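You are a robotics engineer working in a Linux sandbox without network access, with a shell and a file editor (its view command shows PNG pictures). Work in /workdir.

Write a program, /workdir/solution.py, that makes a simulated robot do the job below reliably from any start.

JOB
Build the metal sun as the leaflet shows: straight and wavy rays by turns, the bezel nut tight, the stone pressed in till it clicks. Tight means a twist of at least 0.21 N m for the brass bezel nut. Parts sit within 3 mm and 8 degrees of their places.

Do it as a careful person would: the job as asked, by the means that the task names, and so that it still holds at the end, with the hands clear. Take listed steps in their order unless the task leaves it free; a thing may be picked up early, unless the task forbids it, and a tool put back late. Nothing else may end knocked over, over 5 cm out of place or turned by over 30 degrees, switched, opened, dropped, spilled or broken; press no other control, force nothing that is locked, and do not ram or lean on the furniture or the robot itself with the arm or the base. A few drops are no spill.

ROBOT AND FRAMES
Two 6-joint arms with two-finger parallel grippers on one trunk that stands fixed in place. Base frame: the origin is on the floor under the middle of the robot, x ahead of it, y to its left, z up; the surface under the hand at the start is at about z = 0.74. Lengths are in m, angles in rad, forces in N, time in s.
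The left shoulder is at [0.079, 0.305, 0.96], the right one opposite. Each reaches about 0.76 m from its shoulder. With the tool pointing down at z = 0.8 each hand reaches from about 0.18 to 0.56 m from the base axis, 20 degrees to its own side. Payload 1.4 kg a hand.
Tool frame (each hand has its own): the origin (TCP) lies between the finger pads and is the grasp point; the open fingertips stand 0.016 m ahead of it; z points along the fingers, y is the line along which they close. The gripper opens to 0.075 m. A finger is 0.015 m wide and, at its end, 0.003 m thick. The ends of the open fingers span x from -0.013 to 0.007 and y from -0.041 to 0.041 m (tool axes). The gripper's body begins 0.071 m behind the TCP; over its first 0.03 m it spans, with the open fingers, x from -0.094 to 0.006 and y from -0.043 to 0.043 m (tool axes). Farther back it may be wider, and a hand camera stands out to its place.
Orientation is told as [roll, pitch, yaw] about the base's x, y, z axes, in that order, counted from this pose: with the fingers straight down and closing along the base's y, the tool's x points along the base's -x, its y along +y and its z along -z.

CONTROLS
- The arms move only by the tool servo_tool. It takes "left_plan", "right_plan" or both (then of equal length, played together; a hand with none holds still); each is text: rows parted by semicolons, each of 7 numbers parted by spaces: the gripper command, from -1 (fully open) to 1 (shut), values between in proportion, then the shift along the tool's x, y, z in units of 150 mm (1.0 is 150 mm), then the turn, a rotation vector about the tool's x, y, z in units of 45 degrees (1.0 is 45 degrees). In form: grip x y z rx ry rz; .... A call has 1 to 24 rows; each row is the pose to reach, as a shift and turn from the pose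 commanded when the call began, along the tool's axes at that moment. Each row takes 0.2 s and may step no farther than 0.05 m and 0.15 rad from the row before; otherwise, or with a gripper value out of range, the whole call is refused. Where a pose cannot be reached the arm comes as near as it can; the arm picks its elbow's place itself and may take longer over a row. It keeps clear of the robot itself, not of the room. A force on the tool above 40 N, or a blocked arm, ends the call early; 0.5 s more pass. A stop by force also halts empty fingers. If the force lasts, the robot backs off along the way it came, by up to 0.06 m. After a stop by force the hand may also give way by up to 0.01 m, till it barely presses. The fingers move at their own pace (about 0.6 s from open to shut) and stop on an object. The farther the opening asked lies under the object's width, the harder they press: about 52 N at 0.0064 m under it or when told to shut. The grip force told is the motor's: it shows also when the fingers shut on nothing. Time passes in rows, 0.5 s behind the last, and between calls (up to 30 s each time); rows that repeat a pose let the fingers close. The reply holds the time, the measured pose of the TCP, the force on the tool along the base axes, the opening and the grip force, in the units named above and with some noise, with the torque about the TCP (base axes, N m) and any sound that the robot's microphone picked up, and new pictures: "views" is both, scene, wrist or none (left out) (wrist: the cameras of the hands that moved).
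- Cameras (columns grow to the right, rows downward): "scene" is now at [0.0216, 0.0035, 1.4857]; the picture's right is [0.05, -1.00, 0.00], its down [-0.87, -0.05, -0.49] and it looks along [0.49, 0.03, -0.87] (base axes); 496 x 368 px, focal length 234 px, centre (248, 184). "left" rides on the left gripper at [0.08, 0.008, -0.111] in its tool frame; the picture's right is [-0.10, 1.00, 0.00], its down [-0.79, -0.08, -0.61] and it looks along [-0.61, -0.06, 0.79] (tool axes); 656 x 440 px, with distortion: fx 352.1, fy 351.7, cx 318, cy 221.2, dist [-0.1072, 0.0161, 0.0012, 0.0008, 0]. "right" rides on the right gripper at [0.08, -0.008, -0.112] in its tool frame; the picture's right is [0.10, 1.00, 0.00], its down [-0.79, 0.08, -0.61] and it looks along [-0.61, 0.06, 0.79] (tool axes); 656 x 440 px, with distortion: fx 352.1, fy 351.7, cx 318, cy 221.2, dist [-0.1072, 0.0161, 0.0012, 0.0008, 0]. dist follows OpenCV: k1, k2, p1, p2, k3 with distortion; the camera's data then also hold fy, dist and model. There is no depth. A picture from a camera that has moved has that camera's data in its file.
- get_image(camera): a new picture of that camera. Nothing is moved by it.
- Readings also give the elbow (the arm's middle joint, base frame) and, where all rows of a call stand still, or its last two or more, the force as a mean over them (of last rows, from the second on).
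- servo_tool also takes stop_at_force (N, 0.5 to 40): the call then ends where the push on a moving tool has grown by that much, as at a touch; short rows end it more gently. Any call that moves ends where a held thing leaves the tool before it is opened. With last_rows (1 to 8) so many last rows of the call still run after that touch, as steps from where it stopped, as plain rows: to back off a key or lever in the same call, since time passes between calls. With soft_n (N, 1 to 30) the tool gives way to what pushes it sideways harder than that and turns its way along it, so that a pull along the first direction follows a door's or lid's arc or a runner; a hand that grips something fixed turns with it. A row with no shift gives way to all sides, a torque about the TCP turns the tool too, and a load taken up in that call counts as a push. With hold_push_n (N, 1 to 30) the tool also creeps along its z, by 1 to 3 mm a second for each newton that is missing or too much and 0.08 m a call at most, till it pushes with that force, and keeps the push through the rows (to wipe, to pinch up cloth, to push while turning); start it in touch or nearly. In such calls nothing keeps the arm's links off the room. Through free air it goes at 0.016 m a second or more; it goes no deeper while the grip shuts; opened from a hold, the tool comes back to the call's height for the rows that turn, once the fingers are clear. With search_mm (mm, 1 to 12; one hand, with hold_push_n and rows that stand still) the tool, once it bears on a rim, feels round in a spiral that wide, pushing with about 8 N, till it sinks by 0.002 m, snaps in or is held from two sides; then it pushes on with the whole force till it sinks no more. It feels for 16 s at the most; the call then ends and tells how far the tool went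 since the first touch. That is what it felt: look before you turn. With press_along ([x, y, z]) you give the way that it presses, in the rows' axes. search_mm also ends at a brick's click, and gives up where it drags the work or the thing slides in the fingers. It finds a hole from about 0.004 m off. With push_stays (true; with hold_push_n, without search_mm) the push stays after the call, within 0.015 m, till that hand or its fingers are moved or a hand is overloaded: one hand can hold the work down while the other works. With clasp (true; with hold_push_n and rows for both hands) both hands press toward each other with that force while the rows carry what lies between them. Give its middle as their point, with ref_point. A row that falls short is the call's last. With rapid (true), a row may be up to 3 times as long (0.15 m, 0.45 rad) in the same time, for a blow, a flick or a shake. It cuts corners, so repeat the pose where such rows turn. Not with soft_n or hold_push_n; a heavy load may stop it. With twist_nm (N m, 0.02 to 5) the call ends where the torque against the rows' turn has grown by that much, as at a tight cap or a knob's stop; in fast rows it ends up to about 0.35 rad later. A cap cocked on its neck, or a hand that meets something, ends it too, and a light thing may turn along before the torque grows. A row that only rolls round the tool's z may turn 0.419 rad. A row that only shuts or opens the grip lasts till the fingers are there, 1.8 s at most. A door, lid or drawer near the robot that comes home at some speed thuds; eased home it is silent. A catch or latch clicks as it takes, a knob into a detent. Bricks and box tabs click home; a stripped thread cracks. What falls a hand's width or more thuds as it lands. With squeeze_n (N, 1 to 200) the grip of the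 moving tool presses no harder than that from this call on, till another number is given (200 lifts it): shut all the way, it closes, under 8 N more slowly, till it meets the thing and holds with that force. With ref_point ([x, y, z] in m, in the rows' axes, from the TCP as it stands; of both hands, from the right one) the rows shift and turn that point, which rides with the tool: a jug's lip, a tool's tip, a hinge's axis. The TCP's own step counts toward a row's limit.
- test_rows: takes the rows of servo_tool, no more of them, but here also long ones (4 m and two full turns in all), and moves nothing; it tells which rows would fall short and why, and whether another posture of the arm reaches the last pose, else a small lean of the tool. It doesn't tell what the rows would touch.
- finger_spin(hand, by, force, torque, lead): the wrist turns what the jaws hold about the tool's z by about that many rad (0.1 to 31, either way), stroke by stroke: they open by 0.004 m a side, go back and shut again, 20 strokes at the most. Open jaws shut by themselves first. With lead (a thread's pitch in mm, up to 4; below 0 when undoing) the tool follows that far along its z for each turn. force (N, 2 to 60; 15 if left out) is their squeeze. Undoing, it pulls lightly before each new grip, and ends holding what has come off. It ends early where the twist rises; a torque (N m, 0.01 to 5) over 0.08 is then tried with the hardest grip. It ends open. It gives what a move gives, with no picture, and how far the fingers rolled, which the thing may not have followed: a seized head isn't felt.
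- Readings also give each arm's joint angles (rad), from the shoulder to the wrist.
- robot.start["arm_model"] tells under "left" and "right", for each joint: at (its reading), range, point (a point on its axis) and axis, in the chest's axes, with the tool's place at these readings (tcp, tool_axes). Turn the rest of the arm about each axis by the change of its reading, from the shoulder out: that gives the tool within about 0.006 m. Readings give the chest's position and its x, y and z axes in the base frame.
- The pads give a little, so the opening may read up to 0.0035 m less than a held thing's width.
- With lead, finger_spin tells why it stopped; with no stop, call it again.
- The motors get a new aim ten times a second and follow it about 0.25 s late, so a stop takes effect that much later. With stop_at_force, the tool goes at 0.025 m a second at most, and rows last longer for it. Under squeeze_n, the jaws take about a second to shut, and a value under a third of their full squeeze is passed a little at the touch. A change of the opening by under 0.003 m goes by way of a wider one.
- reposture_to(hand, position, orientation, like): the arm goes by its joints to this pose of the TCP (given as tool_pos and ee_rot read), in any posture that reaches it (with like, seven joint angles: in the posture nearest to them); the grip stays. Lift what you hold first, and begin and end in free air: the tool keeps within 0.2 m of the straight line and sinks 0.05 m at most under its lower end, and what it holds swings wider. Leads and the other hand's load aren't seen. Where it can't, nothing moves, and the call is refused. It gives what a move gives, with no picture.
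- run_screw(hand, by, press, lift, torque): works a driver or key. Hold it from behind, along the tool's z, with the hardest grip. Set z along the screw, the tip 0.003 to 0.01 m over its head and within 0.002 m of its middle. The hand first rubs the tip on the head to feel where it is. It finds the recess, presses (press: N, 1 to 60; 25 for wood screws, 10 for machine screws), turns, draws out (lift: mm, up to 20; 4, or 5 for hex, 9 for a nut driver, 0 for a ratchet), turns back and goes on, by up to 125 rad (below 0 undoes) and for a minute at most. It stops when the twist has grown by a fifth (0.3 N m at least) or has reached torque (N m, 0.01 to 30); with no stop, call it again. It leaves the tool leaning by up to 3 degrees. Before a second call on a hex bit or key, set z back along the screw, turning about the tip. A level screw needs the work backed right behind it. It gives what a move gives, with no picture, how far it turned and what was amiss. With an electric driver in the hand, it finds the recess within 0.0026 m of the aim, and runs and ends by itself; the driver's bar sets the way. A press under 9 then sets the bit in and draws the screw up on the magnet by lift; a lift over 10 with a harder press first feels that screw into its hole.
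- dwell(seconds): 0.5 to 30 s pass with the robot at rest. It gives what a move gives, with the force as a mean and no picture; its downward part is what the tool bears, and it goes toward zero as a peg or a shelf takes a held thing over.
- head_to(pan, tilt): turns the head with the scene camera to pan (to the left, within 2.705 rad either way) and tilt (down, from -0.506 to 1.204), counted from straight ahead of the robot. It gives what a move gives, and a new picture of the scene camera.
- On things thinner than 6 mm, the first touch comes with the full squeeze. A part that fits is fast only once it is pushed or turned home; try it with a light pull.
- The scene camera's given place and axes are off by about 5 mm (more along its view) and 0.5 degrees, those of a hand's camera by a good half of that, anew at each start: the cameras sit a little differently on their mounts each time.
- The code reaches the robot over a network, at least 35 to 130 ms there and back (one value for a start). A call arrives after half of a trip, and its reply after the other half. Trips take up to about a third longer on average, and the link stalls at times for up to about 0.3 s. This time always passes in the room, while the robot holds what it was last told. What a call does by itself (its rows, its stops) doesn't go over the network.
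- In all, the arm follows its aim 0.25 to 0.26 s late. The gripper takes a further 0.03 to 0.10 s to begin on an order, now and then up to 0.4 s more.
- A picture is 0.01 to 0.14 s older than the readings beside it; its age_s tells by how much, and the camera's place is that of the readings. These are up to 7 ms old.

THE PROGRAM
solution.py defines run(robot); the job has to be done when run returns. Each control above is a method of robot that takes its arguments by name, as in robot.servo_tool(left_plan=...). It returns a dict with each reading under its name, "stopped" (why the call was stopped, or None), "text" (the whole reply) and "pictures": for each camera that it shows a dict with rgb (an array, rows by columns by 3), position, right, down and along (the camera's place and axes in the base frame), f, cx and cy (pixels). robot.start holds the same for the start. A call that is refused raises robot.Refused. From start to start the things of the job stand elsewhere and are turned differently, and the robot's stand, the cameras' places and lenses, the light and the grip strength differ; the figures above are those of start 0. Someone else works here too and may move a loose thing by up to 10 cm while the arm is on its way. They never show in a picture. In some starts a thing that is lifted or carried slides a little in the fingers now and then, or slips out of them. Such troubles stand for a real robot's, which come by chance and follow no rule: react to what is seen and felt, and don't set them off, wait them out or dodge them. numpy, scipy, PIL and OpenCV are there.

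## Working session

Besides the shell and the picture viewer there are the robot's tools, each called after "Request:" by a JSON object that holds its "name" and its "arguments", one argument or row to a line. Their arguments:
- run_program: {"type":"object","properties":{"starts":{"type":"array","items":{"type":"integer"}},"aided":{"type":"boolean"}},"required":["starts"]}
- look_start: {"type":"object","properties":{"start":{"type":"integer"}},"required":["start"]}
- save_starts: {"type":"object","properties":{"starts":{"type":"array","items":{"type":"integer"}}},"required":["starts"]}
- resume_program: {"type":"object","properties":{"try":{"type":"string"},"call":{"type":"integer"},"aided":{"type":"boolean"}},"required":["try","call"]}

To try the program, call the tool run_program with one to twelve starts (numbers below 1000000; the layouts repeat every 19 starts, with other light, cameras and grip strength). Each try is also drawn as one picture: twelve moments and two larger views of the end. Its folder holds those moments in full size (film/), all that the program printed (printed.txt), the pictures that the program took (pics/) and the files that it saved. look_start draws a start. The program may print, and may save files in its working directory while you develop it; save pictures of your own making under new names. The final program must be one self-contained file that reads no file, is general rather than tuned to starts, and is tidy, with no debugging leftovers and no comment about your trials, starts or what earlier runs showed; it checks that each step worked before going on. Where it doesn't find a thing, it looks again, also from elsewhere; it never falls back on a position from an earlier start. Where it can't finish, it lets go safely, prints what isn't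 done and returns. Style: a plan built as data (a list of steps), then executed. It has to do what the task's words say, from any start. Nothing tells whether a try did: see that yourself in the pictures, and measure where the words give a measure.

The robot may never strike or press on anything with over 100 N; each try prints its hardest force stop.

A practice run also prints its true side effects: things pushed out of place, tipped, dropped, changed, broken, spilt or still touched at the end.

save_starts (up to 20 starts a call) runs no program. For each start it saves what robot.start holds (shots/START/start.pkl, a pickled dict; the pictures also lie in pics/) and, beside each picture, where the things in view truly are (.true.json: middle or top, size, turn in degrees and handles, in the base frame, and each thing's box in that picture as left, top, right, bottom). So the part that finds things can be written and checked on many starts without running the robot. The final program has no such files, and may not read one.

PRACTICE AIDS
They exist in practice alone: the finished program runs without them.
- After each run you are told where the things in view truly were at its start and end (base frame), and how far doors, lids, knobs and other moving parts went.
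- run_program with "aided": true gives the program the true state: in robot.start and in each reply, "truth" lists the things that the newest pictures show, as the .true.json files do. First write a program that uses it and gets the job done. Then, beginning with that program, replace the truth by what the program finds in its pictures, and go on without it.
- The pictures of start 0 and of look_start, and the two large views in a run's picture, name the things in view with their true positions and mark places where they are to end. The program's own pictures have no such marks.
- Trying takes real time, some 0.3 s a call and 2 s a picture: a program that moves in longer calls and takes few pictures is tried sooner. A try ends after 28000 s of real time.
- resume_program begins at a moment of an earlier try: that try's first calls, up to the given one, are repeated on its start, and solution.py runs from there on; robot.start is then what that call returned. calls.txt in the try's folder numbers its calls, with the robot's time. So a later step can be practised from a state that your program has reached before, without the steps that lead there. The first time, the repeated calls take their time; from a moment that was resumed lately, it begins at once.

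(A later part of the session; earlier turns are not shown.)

```bash
cd /workdir && cat src/f_see.py src/d_calib.py src/z_plan.py src/h_route.py
```

```text
# ---------------------------------------------------------------- measuring parts

WIDE, FINE = (10, 8, 6, 6, 4, 4, 3, 2, 1.5, 1.2), (3, 2, 1.5, 1.2)
LIES = {"hub": (30, (0, 15, 30)), "plate": (30, (0, 15, 30)),     # how a part may lie: steps of turn, and tilts
        "nut": (20, range(0, 181, 30)), "stone": (20, range(0, 181, 30)),
        "straight": (5, (0, 90, 165, -165, -90)), "wavy": (5, (0, 90, 170, -170, -90))}


def spread_of(kind, across, up, tilt, turn):
    return [across, across, up, tilt, tilt, turn if kind in RAYS + ("hub",) else 1e-4]


def attitudes(step, tilts=(0,)):
    """Turns about a part's x axis by each tilt, and then about the upright in steps (degrees)."""
    return [spin(yaw * DEG) @ pose(turn=(tilt * DEG, 0, 0)) for tilt in tilts for yaw in range(0, 360, step)]


def locate(picture, part, xy, radius, taken=()):
    """The fit of a part that lies upright near xy but not at one of the taken places, or None."""
    kind, found = part.kind, []
    for height in None, 0.0, -0.008, 0.008, -0.018, 0.018, -0.028, 0.028:
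        if height is None:
            guesses = [] if part.pose is None else [levelled(part.pose)]
        else:
            turns = attitudes(5 if kind in RAYS else 360)
            guesses = picture.search(kind, part.shape, turns, xy, radius + abs(height), height)
        if kind == "hub":
            guesses = [guess @ spin(yaw * DEG) for guess in guesses[:1] for yaw in range(0, 36, 9)]
        for guess, reaches in itertools.product(guesses[:4], (WIDE, WIDE[4:])):
            fit = picture.fit(part.shape, inv(picture.camera) @ guess, spread_of(kind, 0.005, 0.01, 0.05, 0.1), reaches)
            seen, eye = Part(kind, picture.camera @ fit.pose), picture.camera[:3, 3]
            grounded = eye[:2] + (seen.xy - eye[:2]) * (eye[2] - TABLE_Z) / (eye[2] - seen.pose[2, 3])
            vacant = all(min(norm(seen.xy - other), norm(grounded - other)) > 0.016 for other in taken)
            if fit.score > 50 and fit.share > 0.7 and vacant:
                found.append((fit.share - 2 * norm(seen.xy - xy), len(found), fit))
        if found and max(found)[2].share > (0.9 if height is None else 0.82):
            break
    return max(found)[2] if found else None


def measure(hand, picture, part, xy, radius, taken=()):
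    """Find a part in a hand's picture, learn from it, and note its pose as that hand sees it from here."""
    fit = locate(picture, part, xy, radius, taken)
    if fit is None:
        return False
    if fit.share > 0.78:
        hand.calibration.learn(hand, part, fit)
    picture.camera = hand.tool @ hand.mount
    guess = inv(picture.camera) @ levelled(picture.camera @ fit.pose)
    fit = picture.fit(part.shape, guess, spread_of(part.kind, 0.005, 0.002, 0.006, 0.1), FINE)
    part.pose = levelled(picture.camera @ fit.pose)
    Hand.note("measure", hand.side[0], part.kind, mmdeg(as_vector(picture.camera @ fit.pose)), round(fit.share, 2))
    return True


def measure_held(hand, picture):
    """Note how the part sits between the fingers, and leave it out of the picture from here on."""
    kind, shape, camera = hand.part.kind, hand.part.shape, inv(hand.mount)
    firm = picture.fit(shape, camera @ hand.gripped, spread_of(kind, 0.002, 0.0005, 0.005, 0.15), WIDE)
    spread, pivot = spread_of(kind, 0.004, 0.003, 0.06 if kind in RAYS else 0.015, 0.15), shift(0.02)
    guesses = [hand.gripped, hand.held]
    if firm.share < 0.8:
        guesses += [shift(x, 0, z) @ hand.held @ pivot @ spin(angle) @ inv(pivot) for x in (0, -0.006, 0.006)
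                    for z in (0, 0.005) for angle in (np.arange(-3, 4) * 0.13 if kind in RAYS else [0])]
    slid = max((picture.fit(shape, camera @ guess, spread, WIDE) for guess in guesses), key=lambda f: f.score)
    fit = slid if slid.score > (1 if kind == "stone" else 1.13) * firm.score else firm
    Hand.note("held", kind, mmdeg(as_vector(inv(hand.gripped) @ hand.mount @ fit.pose)), round(fit.share, 2), int(firm.score), int(slid.score))
    if fit.share < 0.45:
        raise Failure("the %s isn't seen between the fingers" % NAMES[kind])
    hand.held = hand.mount @ fit.pose
    picture.hide(shape, fit.pose)


def account_for(picture, parts):
    """Leave out of a picture those of these parts that show where they are thought to be."""
    fits = [(p.shape, picture.fit(p.shape, inv(picture.camera) @ p.pose, spread_of(p.kind, 0.003, 0.002, 0.01, 0.03), WIDE))
            for p in parts]
    for shape, fit in fits:
        if fit.share > 0.4:
            picture.explain(shape, fit.pose)


def find_astray(pictures, part, xy, radius, others):
    """(share of its edges found, pose) of a part that two pictures show near xy, lying any way up."""
    kind, shape, found = part.kind, part.shape, [(0, 0, 0, None)]
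    step, tilts = (4, [0]) if part.built else LIES[kind]
    spread = np.array(spread_of(kind, 0.006, 0.006, 0.01 if part.built else 0.2, 0.15))
    discs = np.concatenate([[[*xy, TABLE_Z, 1]]] + [p.discs for p in others])
    rises = np.arange(0, max(discs[norm(discs[:, :2] - xy) < radius + 0.05, 2].max() - TABLE_Z + 0.004, 0.01), 0.008)
    hints = [p.pose @ PLACES[kind] for p in others if p.kind == "hub" and kind in PLACES and norm(p.xy - xy) < radius]
    for first, second in itertools.permutations(pictures):
        for guess in first.search(kind, shape, attitudes(step, tilts), xy, radius, by_edges=True)[:8] + hints:
            towards = first.camera[:3, 3] - guess[:3, 3]
            starts = [shift(*(towards * rise / towards[2])) @ guess @ spin(yaw * DEG)
                      for rise in rises for yaw in (range(0, 36, 9) if kind == "hub" else [0])]
            fit = max((first.fit(shape, inv(first.camera) @ start, spread, WIDE) for start in starts),
                      key=lambda f: f.merit)
            if fit.share < 0.3:
                continue
            cover = np.linalg.inv(0.2 * fit.weight + np.diag(spread ** -2)) + np.diag(np.square([0.0015] * 3 + [0.01] * 3))
            again = second.fit(shape, inv(second.camera) @ first.camera @ fit.pose, cover, WIDE[2:])
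            where = second.camera @ again.pose
            corners = carry(where, shape.corners)
            if any(p.kind == kind and norm(carry(p.pose, shape.corners) - corners).max() < 0.012 for p in others):
                continue
            beneath = discs[(norm(corners[:, None, :2] - discs[:, :2]) < discs[:, 3]).any(0), 2].max()
            unsupported = max(TABLE_Z - corners[:, 2].min(), corners[:, 2].min() - beneath, 0)
            belief = np.exp(-(unsupported / 0.014) ** 2)
            likelihood = belief * (1 - 0.05 * tilt_of(where) * (kind not in RAYS))
            found.append((likelihood * np.sqrt(fit.merit * again.merit), len(found),
                          belief * np.sqrt(fit.share * again.share), where))
    Hand.note("astray?", kind, " | ".join("%d %.2f %s %d" % (f[0], f[2], (f[3][:3, 3] * 1e3).round(), tilt_of(f[3]) / DEG) for f in sorted(found[1:], key=lambda f: -f[0])[:4]))
    return max(found)[2:]


# ---------------------------------------------------------------- calibration

class Calibration:
    """A Kalman filter over both arms' errors and the places of the parts seen lying on the table."""
    ARM_SPREAD = np.ravel([
        [0.008, 0.008, 0.008, 0.04, 0.03, 0.05],       # joint offsets
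        [0, 0.01, 0.05, 0.15, 0.05, 0],                # sag, by the hand's lever on each joint
        [0.012, 0.012, 0.012, 0.003, 0.003, 0.003],    # errors that vary with each joint's angle
        [0.012, 0.012, 0.012, 0.003, 0.003, 0.003],
        [0.005, 0.005, 0.002, 0.008, 0.008, 0],        # the arm's foot
        [0.002, 0.002, 0.002, 0.005, 0.005, 0.005]])   # the gripper on its flange
    NOISE = np.diag(np.square([0.7 * MM] * 3 + [0.004] * 3))

    def __init__(self):
        size = len(self.ARM_SPREAD)
        self.slots = {side: slice(i * size, (i + 1) * size) for i, side in enumerate(SIDES)}
        self.state = np.zeros(2 * size)
        self.cover = np.diag(np.tile(self.ARM_SPREAD ** 2, 2))

    def tool(self, hand, q, state=None):
        """Where the tool truly is at these joint readings."""
        offset, sag, sine, cosine, foot, flange = (self.state if state is None else state)[
            self.slots[hand.side]].reshape(6, 6)
        tool, points, axes = hand.arm.chain(q)
        lever = np.cross(axes, carry(tool, [-0.035, 0, -0.09]) - points)[:, 2]
        q = q + offset + sag * lever + sine * np.sin(2 * q) + cosine * np.cos(2 * q)
        return pose(points[0]) @ as_pose(foot) @ pose(-points[0]) @ hand.arm.forward(q) @ as_pose(flange)

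    def forget(self, part):
        self.slots.pop(part, None)

    def learn(self, hand, part, fit):
        """Take in one sighting of a part that lies flat on the table."""
        seen = hand.tool @ hand.mount @ fit.pose
        if part not in self.slots:
            self.slots[part] = slice(len(self.state), len(self.state) + 3)
            self.state = np.r_[self.state, seen[:2, 3], yaw_of(seen)]
            self.cover = np.pad(self.cover, (0, 3)) + np.diag(np.pad([0.01, 0.01, 1.0], (len(self.cover), 0)))
        slot, period = self.slots[part], {"hub": np.pi / 5, "straight": 2 * np.pi, "wavy": 2 * np.pi}.get(part.kind)

        def miss(state):
            camera = self.tool(hand, hand.q, state) @ hand.mount
            step = inv(camera @ fit.pose) @ on_table(state[slot][:2], state[slot][2])
            yaw = yaw_of(step)
            return as_vector(step @ spin((wrap(yaw, period) if period else 0) - yaw))

        noise = np.linalg.inv(0.2 * fit.weight + np.eye(6)) + self.NOISE
        if not period:
            noise += np.diag([0, 0, 1e-6, 1e-3, 1e-3, 1])
        state, slope = self.state, np.zeros((6, len(self.state)))
        for _ in range(2):
            now = miss(state)
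            for i in np.r_[self.slots[hand.side], slot]:
                slope[:, i] = (miss(state + 1e-5 * (np.arange(len(state)) == i)) - now) / 1e-5
            surprise = slope @ (state - self.state) - now
            doubt = np.linalg.inv(slope @ self.cover @ slope.T + noise)
            gain = self.cover @ slope.T @ doubt
            state = self.state + gain @ surprise
        if surprise @ doubt @ surprise > 40:
            self.forget(part)
        else:
            for other, at in self.slots.items():
                if isinstance(other, Part) and other.pose is not None:
                    other.pose = shift(*(state - self.state)[at][:2]) @ other.pose
            self.state, self.cover = state, self.cover - gain @ slope @ self.cover


# ---------------------------------------------------------------- the plan

@dataclass
class Step:
    title: str
    skill: Callable     # does the step, or raises Failure
    done: Callable      # tells whether the step is done
    arguments: tuple = ()


PLAN = [
    Step("set the hub where it can be worked on", Workshop.prepare, Workshop.ready),
    *(Step("put a %s ray into pocket %d" % (kind, pocket + 1), Workshop.add_ray, Workshop.has, (kind, pocket))
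      for first, kind in enumerate(RAYS) for pocket in range(first, 10, 2)),
    Step("put the face plate on", Workshop.add_plate, lambda shop: shop.has("plate")),
    Step("start the bezel nut on the stud", Workshop.start_nut, lambda shop: shop.has("nut")),
    Step("screw the bezel nut tight", Workshop.tighten_nut, lambda shop: shop.twist > 1.3 * TIGHT),
    Step("set the stone on the bezel", Workshop.add_stone, lambda shop: shop.has("stone")),
    Step("press the stone in till it clicks", Workshop.press_stone, lambda shop: shop.pressed and shop.clicked()),
    Step("look the finished sun over", Workshop.last_look, lambda shop: shop.finished),
]
ATTEMPTS = 14


def build(shop):
    """Work on the first step that isn't done, till none is left; returns those that are left."""
    attempts = Counter()
    while True:
        left = [step for step in PLAN if not step.done(shop, *step.arguments)]
        if not left or attempts[left[0].title] == ATTEMPTS:
            return left
        step = left[0]
        attempts[step.title] += 1
        try:
            Hand.note("=====", step.title, shop.robot.mark(shop, step.title))
            shop.recover()
            shop.survey()
            if step is next((s for s in PLAN if not s.done(shop, *s.arguments)), None):
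                step.skill(shop, *step.arguments)
        except Failure as trouble:
            print("Trouble (%s): %s." % (step.title, trouble))
            Hand.note("TROUBLE", trouble)


def run(robot):
    shop = Workshop(robot)
    left = build(shop)
    for finish in shop.recover, shop.park:
        try:
            finish()
        except Failure as trouble:
            print("Trouble (getting the hands clear): %s." % trouble)
    if left:
        print("Not done: %s." % "; ".join(step.title for step in left))
    else:
        print("The sun is built: the nut is tightened with %.2f N m, and the stone has clicked." % shop.twist)


# ---------------------------------------------------------------- grasps and routes

HAND_BODY = np.array([(0, 0, 16, 3), (88, 0, -112, 22)]      # balls in the tool frame: tips, camera, body
                     + [(x, y, -83, 12) for x in (-85, -3) for y in (-40, 40)]) * MM


def table_gap(tools):
    """How high the gripper's body and camera stay over the table."""
    return (carry(tools, HAND_BODY[1:, :3])[..., 2] - HAND_BODY[1:, 3]).min(-1) - TABLE_Z


def fingertips(width):
    """The fingertips' corners, when they are just clear of a thing this wide."""
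    return np.array([(x, side * (width / 2 + 0.004), z) for side in (-1, 1) for x, z in ((0.003, 0.015), (-0.006, 0.012))])


@dataclass(eq=False)
class Grasp:
    hand: Hand
    tool: np.ndarray    # in the part's frame
    width: float
    lean: float = 0.0
    penalty: float = 0.0

    def distrust(self, part):
        """How often a grasp like this one has failed on a part."""
        return sum((g.hand, g.lean, g.penalty) == (self.hand, self.lean, self.penalty) for g in part.fumbles)

    @staticmethod
    def all(hands, kind):
        """The ways to hold an upright part, each placed by the lowest corner of the fingertips.

        A ray is held with the camera on the side of its tab or, less gladly, of its tip.
        """
        corner = {"straight": [(8, 0, 0.3), (25, 0, 0.3)], "wavy": [(12.5, 2, 0.3), (30, 2, 0.3)],
                  "hub": [(-6, 0, 10.5)], "plate": [(-6, 0, 5.5)], "nut": [(-6, 0, 3)], "stone": [(-6, 0, 4.5)]}[kind]
        return [Grasp(hand, pose(np.multiply(xyz, MM)) @ spin(side * np.pi) @ shift(lean * 0.18 * MM)
                      @ pointing(0, lean * DEG) @ shift(-6 * MM, 0, -16 * MM), WIDTHS[kind], lean * DEG, 0.4 * side)
                for hand in hands for side, xyz in enumerate(corner) for lean in (0, 12, 24, 33, 40, 45)]

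    @staticmethod
    def pinches(hands, part):
        """The ways to hold a part however it lies, with the fingers closing level."""
        axis = part.pose[:3, 0 if part.kind in RAYS else 2]
        yaws = bearing(axis) + np.arange(0, 360, 180 if norm(axis[:2]) > 0.25 else 30) * DEG
        middles = {"straight": [(x, 0, 4) for x in (16, 6, 28)], "wavy": [(x, 1, 4) for x in (20, 6, 34)],
                   "hub": [(0, 0, 17)], "plate": [(0, 0, 10)]}.get(part.kind, [(0, 0, 7.5)])
        grasps = []
        for (rank, middle), yaw in itertools.product(enumerate(middles), yaws):
            frame = pose(carry(part.pose, np.multiply(middle, MM)), (0, 0, yaw))
            depth = min(0.0045, frame[2, 3] - TABLE_Z - 0.0003)
            x, y, z = carry(inv(frame) @ part.pose, part.shape.points).T
            y = y[(np.abs(x) < 0.006) & (z > 0.001 - depth)] if part.kind in RAYS + ("nut", "stone") else []
            width, centre = (np.ptp(y), (y.max() + y.min()) / 2) if len(y) else (WIDTHS[part.kind], 0)
            for lean in np.array([-38, -20, 0, 20, 33, 44]) * DEG:
                tool = frame @ shift(0.007 * lean, centre, 0.006 * np.sin(abs(lean)) - depth) @ pointing(0, lean)
                grasps += [Grasp(hand, inv(part.pose) @ tool @ shift(z=-0.016), width, lean, 0.3 * rank) for hand in hands]
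        return grasps


def landings(part, held, width):
    """The ways to stand a held part on the table, in the frame of its upright place, the best first.

    Best are those from which it sinks upright after a short fall; then come the least tilted.
    """
    corners, middle, found = part.shape.corners, part.shape.corners.mean(0), []
    for turn in [np.eye(4)] + [pose(turn=(side * DEG, 0, 0)) @ pointing(0, lean * DEG) @ held
                               for side in (0, -25, 25, -45, 45) for lean in range(-60, 66, 5)]:
        axis = np.array([turn[2, 1], -turn[2, 0], 0])
        turn = pose(turn=axis / (norm(axis) + 1e-12) * tilt_of(turn))
        foot = corners[carry(turn, corners)[:, 2].argmin()]
        where = shift(*foot[:2]) @ turn @ pose(-foot)
        where = shift(z=max(0.001 - carry(where @ inv(held), fingertips(width))[:, 2].min(), 0)) @ where
        if table_gap(shift(z=TABLE_Z) @ where @ inv(held)) > 0.009:
            plumb = (middle - where[2, :3] * middle[2] / max(where[2, 2], 1e-6))[:2]
            rights_itself = ((plumb > corners.min(0)[:2]) & (plumb < corners.max(0)[:2])).all()
            found.append((tilt_of(where) + (60 * carry(where, middle)[2] if rights_itself else 10), len(found), where))
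    return [where for _, _, where in sorted(found)]


def turns(kind, poses):
    """Poses, with a new last axis for the turns that make no difference to a part."""
    angles = [0] if kind in RAYS else np.arange(-180, 180, 18) * DEG
    return np.asarray(poses)[..., None, :, :] @ np.array([spin(a) for a in angles])


class Router:
    """Finds who takes a part how, and where it's put down on the way when one move won't do."""

    def __init__(self, hands, view, others):
        self.hands, self.view = hands, view
        self.discs = np.concatenate([np.zeros((0, 4))] + [p.discs for p in others])
        self.covered = np.full(view.room.shape, 0.1)    # how far each cell lies from the other parts
        for x, y, _, radius in self.discs:
            rows, cols = (slice(*axis.searchsorted([at - radius - 0.1, at + radius + 0.1]))
                          for axis, at in ((view.Y, y), (view.X, x)))
            window = self.covered[rows, cols]
            np.minimum(window, np.hypot(view.X[cols] - x, view.Y[rows, None] - y) - radius, out=window)

    def finger_gap(self, width, tools):
        """How far the fingers stay from other parts when they are just clear of the one they take."""
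        return self.view.at(self.covered, carry(tools, fingertips(width))).min(-1) - 0.003

    def room(self, hand, tools):
        """The room left to the joints' limits at these poses; none where the hand would touch something."""
        room = np.minimum(hand.room(tools), hand.room(shift(z=0.04) @ tools))
        body, radii = carry(tools, HAND_BODY[:, :3]), HAND_BODY[:, 3]
        leeway = self.view.at(self.view.leeway, body) + 0.35 * (body[..., 2] - TABLE_Z) - radii
        clear, low = (leeway > 0.006) & (body[..., 1] > self.view.right - 0.06), body[..., 1:, 2] - radii[1:]
        for x, y, top, radius in self.discs[self.discs[:, 2] > low.min(initial=1) - 0.004]:
            clear[..., 1:] &= (low > top + 0.004) | (norm(body[..., 1:, :2] - [x, y]) > radius + radii[1:] + 0.008)
        return np.where(clear.all(-1) & (table_gap(tools) > 0.002), room, 0)

    def costs(self, grasp, poses, crowded=False):
        """What it costs to hold a part at each pose; infinite where it can't be done."""
        tools = poses @ grasp.tool
        room, gap = self.room(grasp.hand, tools), 1 if crowded else self.finger_gap(grasp.width, tools)
        cost = (grasp.lean / 0.6) ** 2 + grasp.penalty + 0.3 * np.exp(-4 * room.clip(0)) + 2 * np.exp(-gap / 0.004)
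        return np.where((room > 0.05) & (gap > -0.004), cost, np.inf)

    def taking_cost(self, kind, poses, crowded=False):
        return np.min([self.costs(g, turns(kind, poses), crowded).min(-1) for g in Grasp.all(self.hands, kind)], axis=0)

    def best_pinch(self, part):
        """The grasp that best lifts a part out from among others and lets it be turned upright, or None."""
        options = []
        for grasp in Grasp.pinches(self.hands, part):
            cost = 0.3 * self.costs(grasp, part.pose, crowded=True) + 1.5 * grasp.distrust(part)
            if np.isfinite(cost):
                tips = carry(part.pose @ grasp.tool, fingertips(grasp.width))[:, None]
                clash = np.minimum(self.discs[:, 3] - norm(tips[..., :2] - self.discs[:, :2]), self.discs[:, 2] - tips[..., 2])
                tilt = min(map(tilt_of, landings(part, inv(grasp.tool), grasp.width)), default=np.pi)
                options.append((cost + grasp.penalty + 300 * max(clash.max() + 0.002, 0) + 4 * tilt, len(options), grasp))
        return min(options)[2] if options else None

    def best_rake(self, part):
        """(hand, the tool's poses at both ends) of a fingertip stroke that draws a part within reach."""
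        discs, strokes, ends, crowding = DISCS[part.kind][part.kind in ("hub", "plate"):], [], [], []
        for hand, swerve, x in itertools.product(self.hands, (-0.6, -0.3, 0, 0.3, 0.6),
                                                 (-0.006, 0.004, 0.012, 0.019, 0.03, 0.042) if part.kind in RAYS else [0]):
            touch = carry(part.pose, [x, 0, 0])[:2]
            outward = bearing(touch - hand.arm.base)
            away = heading(outward + swerve)
            along, across = ((carry(part.pose, discs[:, :3])[:, :2] - touch) @ np.transpose([away, [-away[1], away[0]]])).T
            depth = np.where(np.abs(across) < discs[:, 3] + 0.008, along + discs[:, 3], 0).max()
            lift = part.pose[2, 3] - TABLE_Z + {"hub": 0.012, "plate": 0.006}.get(part.kind, -0.001)
            tip = on_table(touch + (depth + 0.012) * away, height=lift)
            tools = np.array([tip @ pointing(outward, tilt * DEG) @ spin(roll * DEG) @ shift(-6 * MM, 0, -16 * MM)
                              for tilt in (10, 20, 30, 38, 45, 50, 55) for roll in (-60, 60)])
            tools = tools[self.room(hand, tools) > 0.05]
            moved, gap = part.pose, self.view.at(self.covered, tip[:2, 3]) - 0.004
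            for length in np.arange(1, 11) * 0.01 if len(tools) else []:
                moved = pushed(part.kind, moved, x, -0.01 * away)
                points = carry(moved, DISCS[part.kind][:, :3])
                gap = min(gap, (self.view.at(self.covered, points) - DISCS[part.kind][:, 3]).min())
                strokes.append((hand, tools[0], shift(*(-(length + 0.018) * away)) @ tools[0]))
                ends.append([moved, shift(*(0.012 * away)) @ moved])
                crowding.append(np.exp(-gap / 0.008) + 4 * length + swerve ** 2 + 20 * max(depth - 0.012, 0)
                                + 30 * max(norm(carry(moved, [0.02, 0, 0])[:2] - hand.arm.base) - 0.55, 0))
        if not strokes:
            raise Failure("the %s lies out of reach" % NAMES[part.kind])
        return strokes[np.argmin(np.minimum(self.taking_cost(part.kind, np.array(ends)), 4).mean(1) + crowding)]

    def carrying_way(self, hand, tool):
        """The joints' path for a held part: round other parts where it can be, else just above them."""
        discs, options = DISCS[hand.part.kind], []
        depth = (carry(tool, [0, 0, 0.016]) - (tool @ hand.held)[:3, 3])[2]
        for bow in 0, 0.05, -0.05, 0.1, -0.1, 0.15, -0.15, 0.2, -0.2:
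            path = hand.way_to(tool, 0.015 + depth, bow)
            tools = np.array([hand.calibration.tool(hand, q) for q in path])
            points, steps = carry(tools @ hand.held, discs[:, :3])[..., :2], norm(np.diff(tools[:, :3, 3], axis=0))
            gaps = (norm(points[..., None, :] - self.discs[:, :2]) - discs[:, 3:]).min(1) - self.discs[:, 3]
            height = self.discs[gaps.min(0) < 0.03, 2].max(initial=TABLE_Z + 0.004) + 0.011 - TABLE_Z
            unsafe = (self.room(hand, tools) <= 0).sum() + (self.view.at(self.view.room, points) < discs[:, 3] + 0.02).sum()
            cost = steps @ (1 + 6 * (gaps[1:] < 0).any(1)) + abs(bow) / 2 + unsafe
            options.append((cost, height + depth, bow))
        return hand.way_to(tool, *min(options)[1:])

    def free_places(self, kind, site):
        """Poses where a part can be put down, outside the sun's site, and how cramped each is."""
        x, y = np.meshgrid(np.arange(self.view.near, 0.6, 0.02), np.arange(-0.56, 0.56, 0.02))
        yaws = np.arange(0, 360, 20) * DEG if kind in RAYS else np.zeros(1)
        poses = many_on_table(x.reshape(-1, 1), y.reshape(-1, 1), yaws).reshape(-1, 4, 4)
        points, radii = carry(poses, DISCS[kind][:, :3])[..., :2], DISCS[kind][:, 3]
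        gaps = np.minimum(self.view.at(self.covered, points), self.view.at(self.view.room, points))
        gap = (np.minimum(gaps, norm(points - site) - SUN_RADIUS - 0.005) - radii).min(-1)
        return poses[gap > 0.012], np.exp(-gap[gap > 0.012] / 0.02)

    def next_move(self, part, finish, site, aside=False):
        """(cost, grasp, the part's pose as taken, its pose as put down, whether that is the goal).

        finish(grasp) gives the cost and pose of the goal; with aside the part only leaves the site.
        """
        grasps, here = Grasp.all(self.hands, part.kind), turns(part.kind, part.pose)
        taking = np.array([self.costs(g, here) + 0.5 * g.distrust(part) for g in grasps])
        ends = [finish(g) for g in grasps]
        holding = np.array([cost for cost, _ in ends])
        total = taking.min(1) + holding
        g = total.argmin()
        if not aside and total[g] < 1.6 or not np.isfinite(taking).any():
            return total[g], grasps[g], here[taking[g].argmin()], ends[g][1], True
        places, cramped = self.free_places(part.kind, site)
        places = turns(part.kind, places)
        putting = np.array([self.costs(g, places) for g in grasps])
        least, onward = putting.min(2) + cramped, holding
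        for _ in range(2):
            rest = (least + onward[:, None]).min(0) + 1.5 + norm(places[:, 0, :2, 3] - site)
            onward = np.minimum(holding, (least + rest).min(1, initial=np.inf))
        way = norm(places[:, 0, :2, 3] - part.pose[:2, 3])
        staged = taking.min(1)[:, None] + least + way + (np.minimum(rest, 8) if aside else rest)
        if not aside and total[g] <= staged.min(initial=np.inf) + 0.5 or not staged.size:
            return np.inf if aside else total[g], grasps[g], here[taking[g].argmin()], ends[g][1], True
        g, k = np.unravel_index(staged.argmin(), staged.shape)
        return staged[g, k], grasps[g], here[taking[g].argmin()], places[k, putting[g, k].argmin()], False

    def goal(self, kind, target, builder):
        """The finish for next_move: a part's place in the sun, held upright enough."""
        most = {"hub": 45, "plate": 30, "nut": 1, "stone": 15}.get(kind, 26) * DEG
        poses = turns(kind, target)

        def finish(grasp):
            if grasp.lean > most or kind != "hub" and grasp.hand is not builder:
                return np.inf, None
            costs = self.costs(grasp, poses, crowded=True)
            return costs.min(), poses[costs.argmin()]
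        return finish

    def choose_site(self, hub, parts):
        """The hub's pose and the arm that reaches all round it, with few parts in the way."""
        x, y = np.meshgrid(np.arange(self.view.near + 0.1, 0.56, 0.01), np.arange(-0.4, 0.4, 0.01))
        sites = np.r_[[hub.xy], np.c_[x.ravel(), y.ravel()]]
        room = self.view.at(self.view.room, sites)
        base = np.where(room > 0.095, 40 * np.maximum(0.135 - room, 0), np.inf) + (np.arange(len(sites)) > 0)
        for part in parts:
            base = base + in_site(part, sites)
        options = []
        for hand in self.hands:
            hubs = many_on_table(*sites.T, bearing(sites - hand.arm.base))
            upright = hubs @ shift(0.015, 0, 0.035) @ pointing()
            seats = hubs[:, None] @ np.array([seat(k / 2) for k in range(20)])
            seating = np.min([self.costs(g, seats @ shift(0.01), crowded=True)
                              for g in Grasp.all([hand], "wavy") if g.lean < 0.3], axis=0).sum(1) / 2
            handed = sum(min(self.costs(g, turns(p.kind, p.pose)).min() for g in Grasp.all([hand], p.kind)) > 1
                         for p in parts)
            middle = 8 * np.maximum(0.17 - SIDES[hand.side] * sites[:, 1], 0) * (sites[:, 0] > 0.42)
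            cost = base + seating + handed + middle + np.where(hand.room(upright) > 0.05, 0, np.inf)
            options.append((cost.min(), hubs[cost.argmin()], hand))
        cost, site, hand = min(options, key=lambda option: option[0])
        if np.isinf(cost):
            raise Failure("there is no place within reach to build the sun")
        return site, hand


def pushed(kind, where, x, step):
    """A part's pose after the point x on its axis is dragged by a small step."""
    lever = where[:2, 0] * (x - 0.019) * (kind in RAYS)
    angle = (lever[0] * step[1] - lever[1] * step[0]) / (lever @ lever + 0.019 ** 2)
    return shift(*step) @ where @ shift(x) @ spin(angle) @ shift(-x)


def in_site(part, sites):
    """Whether a part lies where the sun will stand (for one site or many)."""
    discs = part.discs
    return (norm(np.asarray(sites)[..., None, :] - discs[:, :2]) - discs[:, 3]).min(-1) < SUN_RADIUS + 0.008
```

```bash
cd /workdir && cat src/b_shapes.py src/g_table.py; cat dbg.py x3.py build.sh
```

```text
# ---------------------------------------------------------------- models of the parts (faces in mm)

class Shape:
    """A mesh, with sample points along its edges."""

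    def __init__(self, faces, gap=1.2 * MM):
        corners = np.concatenate([np.array(f, float) for f in faces])
        _, first, index = np.unique(corners.round(4) + 0.0, axis=0, return_index=True, return_inverse=True)
        self.corners = v = corners[first] * MM
        triangles, normals = [], {}
        for ids in np.split(index.ravel(), np.cumsum([len(f) for f in faces])[:-1]):
            ids = list(dict.fromkeys(ids))
            normal = np.cross(v[ids], np.roll(v[ids], -1, 0)).sum(0)
            if len(ids) < 3 or norm(normal) < 1e-10:
                continue
            triangles += [(ids[0], a, b) for a, b in zip(ids[1:], ids[2:])]
            for a, b in zip(ids, ids[1:] + ids[:1]):
                normals.setdefault((min(a, b), max(a, b)), []).append(normal / norm(normal))
        samples = []
        for (a, b), pair in normals.items():
            if len(pair) == 2 and pair[0] @ pair[1] < 0.9999:
                along = v[b] - v[a]
                count = max(1, round(norm(along) / gap))
                samples += [(v[a] + along * (i + 0.5) / count, along / norm(along), *pair) for i in range(count)]
        self.points, self.tangents, self.left, self.right = np.array(samples).transpose(1, 0, 2)
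        self.crease = (self.left * self.right).sum(1) < 0.85
        self.triangles = v[np.array(triangles)]

    @staticmethod
    def joined(members):
        """One shape out of (shape, pose) pairs."""
        whole = copy.copy(members[0][0])
        for name in "corners", "points", "triangles":
            setattr(whole, name, np.concatenate([carry(m, getattr(shape, name)) for shape, m in members]))
        for name in "tangents", "left", "right":
            setattr(whole, name, np.concatenate([getattr(shape, name) @ m[:3, :3].T for shape, m in members]))
        whole.crease = np.concatenate([shape.crease for shape, _ in members])
        return whole

    def hides(self, eye, points):
        """Which of the points lie behind the mesh as seen from the eye."""
        a, b, c = (self.triangles - eye).transpose(1, 0, 2)
        volume = np.einsum("ij,ij->i", a, np.cross(b, c))
        front = volume < -1e-14
        a, b, c, volume = a[front], b[front], c[front], volume[front, None]
        sides = np.float32([np.cross(p, q) / volume for p, q in ((b, c), (c, a), (a, b))])
        hidden = np.zeros(len(points), bool)
        for i in range(0, len(points), 64):
            u, v, w = sides @ np.float32(points[i:i + 64] - eye).T
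            hidden[i:i + 64] = ((np.minimum(np.minimum(u, v), w) > 0) & (u + v + w > 1.002)).any(0)
        return hidden

    def edges_seen(self, eye):
        """Indices of the samples on outlines and creases that show from the eye."""
        left, right = (((eye - self.points) * n).sum(1) > 0 for n in (self.left, self.right))
        k = np.flatnonzero((left != right) | (self.crease & left))
        return k[~self.hides(eye, self.points[k])]


def loft(rings):
    sides = [[a[i - 1], a[i], b[i], b[i - 1]] for a, b in zip(rings, rings[1:]) for i in range(len(a))]
    return sides + [list(rings[0])[::-1], list(rings[-1])]


def turned(profile, count=40):
    t = np.arange(count) * 2 * np.pi / count
    return loft([np.c_[r * np.cos(t), r * np.sin(t), np.full(count, z)] for r, z in profile])


def hub_faces(radius=46, top=7.7, floor=2, inner=30.9, wide=6.95, narrow=5.0, chamfer=0.8, stud=3.9, tip=28.7):
    def point(k, y, z, x=None):
        return carry(spin(k * np.pi / 5), [x or np.sqrt(radius ** 2 - y ** 2), y, z])

    faces, middle = [], []
    for k in range(10):
        rings = [[point(k, -narrow - e, z), point(k, -wide - e, z, inner - e),
                  point(k, wide + e, z, inner - e), point(k, narrow + e, z)]
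                 for e, z in ((0, floor), (0, top - chamfer), (chamfer, top))]
        faces += [[a[i], a[i + 1], b[i + 1], b[i]] for a, b in zip(rings, rings[1:]) for i in range(3)]
        faces.append([point(k, 0, floor)] + rings[0][::-1])
        faces.append([point(k + 0.5, 0, top), point(k + 1, -narrow - chamfer, top),
                      point(k + 1, -wide - chamfer, top, inner - chamfer), *rings[2][2:]])
        middle += rings[2][1:3]
        for s, j in ((1, k), (-1, k + 1)):
            y = s * narrow
            faces.append([point(k + 0.5, 0, 0), point(k + 0.5, 0, top), point(j, y + s * chamfer, top),
                          point(j, y, top - chamfer), point(j, y, floor), point(j, y, 0)][::s])
            faces.append([point(j, y, 0), point(j, y, floor), point(j, 0, floor), point(j, 0, 0)][::s])
            faces.append([(0, 0, 0), point(j, 0, 0), point(j, y, 0), point(k + 0.5, 0, 0)][::-s])
    return faces + [middle] + turned([(stud, top), (stud, tip - 1), (stud - 1, tip)], 16)


def ray_faces(spine):
    """A ray along x; the origin lies under its shoulder, and its dovetail tab behind that."""
    length, rings = spine[-1][0], []
    for x, y in spine:
        half = np.interp(x, [22, length], [9, 1.28])
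        ridge = np.interp(x, [3, 8, 22, length], [7.5, 10.5, 10.5, 8.3])
        rings.append([(x, y + half, 0), (x, y + half, 7.5), (x, y, ridge), (x, y - half, 7.5), (x, y - half, 0)])
    tab = [[(x, y, 2.4), (x, y, 7.6), (x, -y, 7.6), (x, -y, 2.4)] for x, y in ((-15.25, 6.6), (0, 4.7))]
    return loft(tab)[:-1] + loft(rings)


def finger_faces():
    """The finger on the +y side with the jaws shut, in the tool frame."""
    sections = (16, 6, -5.4, 0, 3.1), (-9.7, 5.5, -30.8, 1.4, 8.1), (-58, 3, -65.7, 2.3, 31.2)
    return loft([[(front, y0, z), (back, y0, z), (back, y1, z), (front, y1, z)]
                 for z, front, back, y0, y1 in sections])


def jaws(opening):
    finger = [np.array(f) + [0, opening / 2 / MM, 0] for f in finger_faces()]
    return Shape(finger + [(f * [1, -1, 1])[::-1] for f in finger])


WAVE = [(0, 0), (3, 0), (8, 0), (12, 0.68), (16, 2.27), (19, 3.29), (22, 3.53), (25, 2.51), (29, -0.3),
        (33, -2.96), (36, -4.28), (39, -4.78), (42, -4.32), (46, -2.36), (51, 1.18), (55, 3.56), (58, 4.55),
        (61.6, 4.45)]
SHAPES = {
    "hub": Shape(hub_faces()),
    "straight": Shape(ray_faces([(0, 0), (3, 0), (8, 0), (22, 0), (71.7, 0)])),
    "wavy": Shape(ray_faces(WAVE)),
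    "plate": Shape(turned([(45, 0), (45, 1.5), (21.1, 4), (21.1, 13), (4.2, 13), (4.2, 0)], 48)[:-1]),
    "nut": Shape(turned([(15.8, 0), (15.8, 10.5), (14.7, 10.5), (14.7, 15.4), (13.1, 15.0), (13.1, 12.1)])),
    "stone": Shape(turned([(13, 0), (12.7, 10.3), (10, 12.4), (6, 14.2), (0.5, 15)])),
}
RAYS = ("straight", "wavy")
NAMES = {"hub": "hub", "straight": "straight ray", "wavy": "wavy ray", "plate": "face plate", "nut": "bezel nut",
         "stone": "stone"}
WIDTHS = {"hub": 7.8 * MM, "straight": 18 * MM, "wavy": 20 * MM, "plate": 42.2 * MM, "nut": 31.6 * MM, "stone": 26 * MM}
WEIGHTS = {"hub": 3.0, "plate": 3.5, "straight": 0.8, "wavy": 0.8, "nut": 0.7, "stone": 0.3}    # N
DISCS = {kind: np.array(discs) * MM for kind, discs in {    # what a part covers: x, y, height, radius
    "hub": [(0, 0, 8, 46), (0, 0, 29, 4)], "plate": [(0, 0, 4, 45), (0, 0, 13, 21)],
    "nut": [(0, 0, 16, 16)], "stone": [(0, 0, 15, 13)],
    "straight": [(-9, 0, 8, 8), (5, 0, 10, 10), (19, 0, 10, 10), (33, 0, 10, 8), (46, 0, 10, 7), (57, 0, 9, 6),
                 (67, 0, 9, 5)],
    "wavy": [(-9, 0, 8, 8), (5, 0, 10, 10), (19, 3, 10, 10), (33, -3, 10, 8), (45, -3, 10, 7), (56, 3, 9, 6)]}.items()}


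# ---------------------------------------------------------------- the parts and their places in the sun

SUN_RADIUS = 0.12
PLACES = {"plate": shift(z=7.7 * MM), "nut": shift(z=20.7 * MM), "stone": shift(z=33 * MM)}
THREAD, PITCH = 7 * MM, 1.25 * MM    # how far the nut runs down the stud, in all and in one turn


@dataclass(eq=False)
class Part:
    kind: str
    pose: np.ndarray = None     # in the base frame; None while it isn't known
    place: np.ndarray = None    # in the hub's frame, once it's built in
    fittings: tuple = ()        # the parts that are to be built into this one
    astray: bool = False        # it lies askew, upside down or on other parts
    last: np.ndarray = None     # where it was when it went missing
    fumbles: tuple = ()         # the grasps that have failed on it

    @property
    def built(self):
        return [p for p in self.fittings if p.place is not None]

    def shape_without(self, part):
        """Its shape with what is built into it, save for one part."""
        members = [(p.shape, p.place) for p in self.built if p is not part]
        return Shape.joined([(SHAPES[self.kind], np.eye(4))] + members)

    @property
    def shape(self):
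        return self.shape_without(None) if self.built else SHAPES[self.kind]

    @property
    def xy(self):
        """The middle of the part."""
        return carry(self.pose, [0.025 * (self.kind in RAYS), 0, 0])[:2]

    @property
    def discs(self):
        """What it covers: rows of x, y, top and radius."""
        discs = DISCS[self.kind]
        top, foot = (carry(self.pose, discs[:, :3] * [1, 1, z]) for z in (1, 0))
        rise = discs[:, 3] * np.sin(tilt_of(self.pose))
        return np.c_[(top + foot)[:, :2] / 2, np.maximum(top, foot)[:, 2] + rise, discs[:, 3]]


def seat(pocket):
    """The pose of a ray in a pocket, in the hub's frame."""
    return spin(pocket * np.pi / 5) @ shift(47.3 * MM)


def pocket_of(place):
    return round(yaw_of(place) * 5 / np.pi) % 10


def proper_place(kind, place):
    return seat(pocket_of(place)) if kind in RAYS else PLACES[kind]


def sits_well(kind, place):
    """Whether a pose in the hub's frame is a place for this kind of part, be it not yet screwed or pressed home."""
    miss = inv(proper_place(kind, place)) @ place
    turn = norm(as_vector(miss)[3:]) if kind in RAYS else tilt_of(miss)
    rise = miss[2, 3] - {"nut": THREAD, "stone": 3.5 * MM}.get(kind, 0)
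    return norm(miss[:2, 3]) < 2.6 * MM and rise < 2.2 * MM and turn < 6 * DEG


# ---------------------------------------------------------------- the table as the head camera sees it

@dataclass(eq=False)
class Spot:
    points: np.ndarray
    kinds: list       # what it may be, the likeliest first

    @property
    def xy(self):
        return self.points.mean(0)

    @property
    def size(self):
        return norm(self.points - self.xy).max()


class TableView:
    """The table's near and right edges, what stands on it, and the coloured spots that may be parts."""
    CELL = 3 * MM
    X, Y = np.arange(0.12, 0.88, CELL), np.arange(-0.75, 0.75, CELL)
    LOOKS = {"hub": (90, 0.3, 1), "plate": (88, 0.65, 1), "nut": (36, 0.3, 1),
             "straight": (41, 0.3, 3.3), "wavy": (41, 0.65, 2.6)}   # root of the area (mm), redness, slenderness

    def __init__(self, picture, offset):
        image = picture.from_above(on_table(-offset), self.X, self.Y)
        soft = cv2.GaussianBlur(image, (0, 0), 1)
        slope = np.hypot(*np.gradient(soft, axis=(0, 1))).max(2)
        plain = (slope < 3) & (soft.min(2) > 80) & (np.ptp(soft, axis=2) < 0.25 * soft.max(2))
        labels, _ = ndimage.label(ndimage.binary_opening(plain, iterations=2))
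        table = labels == 1 + np.bincount(labels.ravel())[1:].argmax()
        rows, cols = table[table.sum(1) > 50], table[:, table.sum(0) > 50]
        self.near = self.X[int(np.percentile(rows.argmax(1), 20))] - 2 * self.CELL
        self.right = self.Y[int(np.percentile(cols.argmax(0), 20))] - 2 * self.CELL
        self.top = top = (self.X > self.near + 0.012) & (self.Y[:, None] > self.right + 0.012)

        behind = self.behind_leaflet(table)
        leaflet = behind > 0
        self.leeway = np.where(leaflet, -behind, ndimage.distance_transform_edt(~leaflet) * self.CELL)

        weight = cv2.GaussianBlur(table.astype(np.float32), (0, 0), 12)[..., None] + 1e-6
        ratio = soft / (cv2.GaussianBlur(soft * table[..., None], (0, 0), 12) / weight + 1)
        stuff = top & ~table & (self.leeway > 0.01) & (np.abs(ratio - 1).max(2) > 0.12)
        labels, count = ndimage.label(ndimage.binary_fill_holes(ndimage.binary_closing(stuff)), np.ones((3, 3)))
        self.spots, clutter = [], leaflet
        blue = ratio[..., 2] - ratio[..., 0] > 0.1 * ratio.sum(2)
        for blob in (labels == i + 1 for i in range(count)):
            points = self.cells(blob)
            if len(points) >= 25:
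                kinds = self.guess(points, *ratio[blob].mean(0))
                if kinds and points[:, 0].mean() < 0.8:
                    self.spots.append(Spot(points, kinds))
                    if "stone" not in kinds and (blob & blue).sum() > 15:
                        self.spots.append(Spot(self.cells(blob & blue), ["stone"]))
                else:
                    clutter = clutter | blob
        self.room = ndimage.distance_transform_edt(top & ~clutter) * self.CELL

    def cells(self, mask):
        return np.c_[self.X[mask.nonzero()[1]], self.Y[mask.nonzero()[0]]]

    def shows(self, part):
        """Whether spots of the right colour lie where a part is thought to be; the table's rim can't be judged."""
        points = np.concatenate([np.ones((1, 2))] + [s.points for s in self.spots if part.kind in s.kinds])
        places = part.discs[:, :2]
        return ((cKDTree(points).query(places)[0] < 0.016) | ~self.at(self.top, places - 0.006)).mean() > 0.6

    def unexplained(self, parts):
        """The spots, or what is left of them, beside these parts."""
        spots = []
        for spot in self.spots:
            discs = np.concatenate([[[1, 1, 0, 0]]] + [p.discs for p in parts if p.kind in spot.kinds])
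            left = (norm(spot.points[:, None] - discs[:, :2]) > discs[:, 3] + 0.012).all(1)
            if left.sum() > 15:
                spots.append(Spot(spot.points[left], spot.kinds))
        return spots

    def behind_leaflet(self, table):
        """How far each cell lies behind the leaflet's foot: the longest line where the table ends early."""
        front = self.X[::-1][table[:, ::-1].argmax(1)]
        rows = np.flatnonzero(table.any(1) & (front < 0.82) & (front > 0.5))
        most, behind = 40, np.tile(self.X - 0.85, (len(self.Y), 1))
        for slant in np.arange(-0.5, 0.5, 0.02) if len(rows) else []:
            y, depth = self.Y[rows], front[rows] - slant * self.Y[rows]
            agree = (np.abs(depth - depth[:, None]) < 0.005) & (np.abs(y - y[:, None]) < 0.24)
            line = agree.sum(1).argmax()
            if agree[line].sum() > most:
                most, span = agree[line].sum(), y[agree[line]]
                beside = np.abs(self.Y - (span[0] + span[-1]) / 2) < 0.235
                behind = beside[:, None] * (self.X - depth[line] - slant * self.Y[:, None] - 2 * self.CELL)
        return behind

    def guess(self, points, red, green, blue):
        """The kinds of part that a blob of this shape and colour (against the table's) may be."""
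        warmth = (red - blue) / (red + green + blue)
        if warmth < 0.015:
            return ["stone"] if warmth < -0.06 and green > 0.88 * blue and len(points) < 200 else []
        redness = (red - green) / (red - blue)
        short, long = np.linalg.eigvalsh(np.cov(points.T))
        extent, slender = np.sqrt(len(points)) * self.CELL / MM, np.sqrt(long / (short + 1e-9))
        unlike = {kind: (np.log(extent / a) / 0.2) ** 2 + ((redness - b) / 0.15) ** 2 + (np.log(slender / c) / 0.35) ** 2
                  for kind, (a, b, c) in self.LOOKS.items()}
        return sorted(unlike, key=unlike.get)

    def at(self, chart, xy):
        """The values of a chart (`room`: to edges and clutter; `leeway`: to the leaflet) at places."""
        i, j = (np.clip(np.round((np.asarray(xy)[..., k] - axis[0]) / self.CELL).astype(int), 0, len(axis) - 1)
                for k, axis in enumerate((self.X, self.Y)))
        return chart[j, i]


# ---- development wrapper
import pickle as _pk
np.set_printoptions(suppress=True, linewidth=200, precision=3)
_F = open('dbg.txt', 'w')
def mmdeg(v): return np.r_[v[:3]*1e3, v[3:]/DEG].round(1)
def note(*a): print(*a, file=_F, flush=True)
Hand.note = staticmethod(note)
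class Spy:
    def __init__(s, robot):
        s.r = robot; s.start = robot.start; s.Refused = robot.Refused; s.log = []; s.states = {}; s.f = open('log.pkl', 'wb'); s.f.write(b'\x80\x03].'); s.add(('start', {}, robot.start))
        if 'arm_model' not in s.start: s.start['arm_model'] = _pk.load(open('/workdir/shots/0/start.pkl', 'rb'))['arm_model']
    def __getattr__(s, name):
        def f(**k):
            r = getattr(s.r, name)(**k); s.add((name, k, r))
            known = ('stopped', 'text', 'clock', 'pictures', 'chest', 'head', 'left_', 'right_', 'truth', 'taken', 'stops so far', 'hardest press')
            extra = {a: b for a, b in r.items() if not a.startswith(known) and 'joints allow' not in a}
            if r.get('stopped') or extra or name not in ('servo_tool', 'get_image'): note('#', len(s.log)-1, name, r.get('stopped'), extra)
            if name == 'get_image': note('# pic', len(s.log)-1)
            return r
        return f
    def add(s, e):
        s.f.seek(-1, 1); s.f.write(_pk.dumps(e, protocol=3)[2:-1] + b'a.'); s.f.flush()
        s.log.append((e[0], e[1], {a: b for a, b in e[2].items() if a != 'pictures'}))
    def save(s): _pk.dump(s.states, open('states.pkl', 'wb'))
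    def mark(s, shop, title): s.states[len(s.log)-1] = (title, snapshot(shop)); s.save(); return len(s.log)-1
KIND={'sun hub':'hub','straight brass ray':'straight','wavy copper ray':'wavy','copper face plate':'plate','brass bezel nut':'nut','turquoise centre stone':'stone'}

def snapshot(shop):
    P=shop.parts; c=shop.calibration
    return copy.deepcopy(dict(parts=[(p.kind,p.pose,p.place) for p in P],flags=dict(prepared=shop.prepared,twist=shop.twist,pressed=shop.pressed),extra=[(p.astray,p.last) for p in P],sounds=shop.sounds,offset=shop.offset,site=shop.site,builder=shop.builder and shop.builder.side,state=c.state,cover=c.cover,
        slots={(k if isinstance(k,str) else P.index(k)):v for k,v in c.slots.items()},
        hands=[dict(mount=h.mount,mount_fits=h.mount_fits,aim=h.aim,opening=h.opening,held=h.held,gripped=h.gripped,grip_width=h.grip_width,part=h.part and P.index(h.part)) for h in shop.hands]))
def restore(shop,S):
    P=shop.parts; c=shop.calibration
    for p,(k,a,b) in zip(P,S['parts']): p.pose,p.place=a,b
    shop.offset,shop.site,c.state,c.cover=S['offset'],S['site'],S['state'],S['cover']
    F=dict(S['flags']); F.setdefault('prepared',F.pop('ready',False)); F.pop('clicked',0); shop.__dict__.update(F); shop.sounds[:]=S.get('sounds',[])
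    for p,(a,b) in zip(P,S.get('extra',[(False,None)]*14)): p.astray,p.last=a,b
    shop.builder=next((h for h in shop.hands if h.side==S['builder']),None)
    c.slots={(k if isinstance(k,str) else P[k]):v for k,v in S['slots'].items()}
    for h,d in zip(shop.hands,S['hands']):
        h.__dict__.update(d); h.part=None if d['part'] is None else P[d['part']]
def truths(robot,kind):
    for n,k,r in robot.log[::-1]:
        t=[(t['centre'],t['yaw'],t['tilt']) for t in r.get('truth',[]) if KIND.get(t['name'])==kind]
        if t: return t
    return []
_run=run
def run(robot):
    robot=Spy(robot)
    try: _run(robot)
    finally: robot.save()
cd /workdir; cat src/[a-z]_*.py dbg.py $1 > solution.py; python lint.py /workdir/solution.py
```

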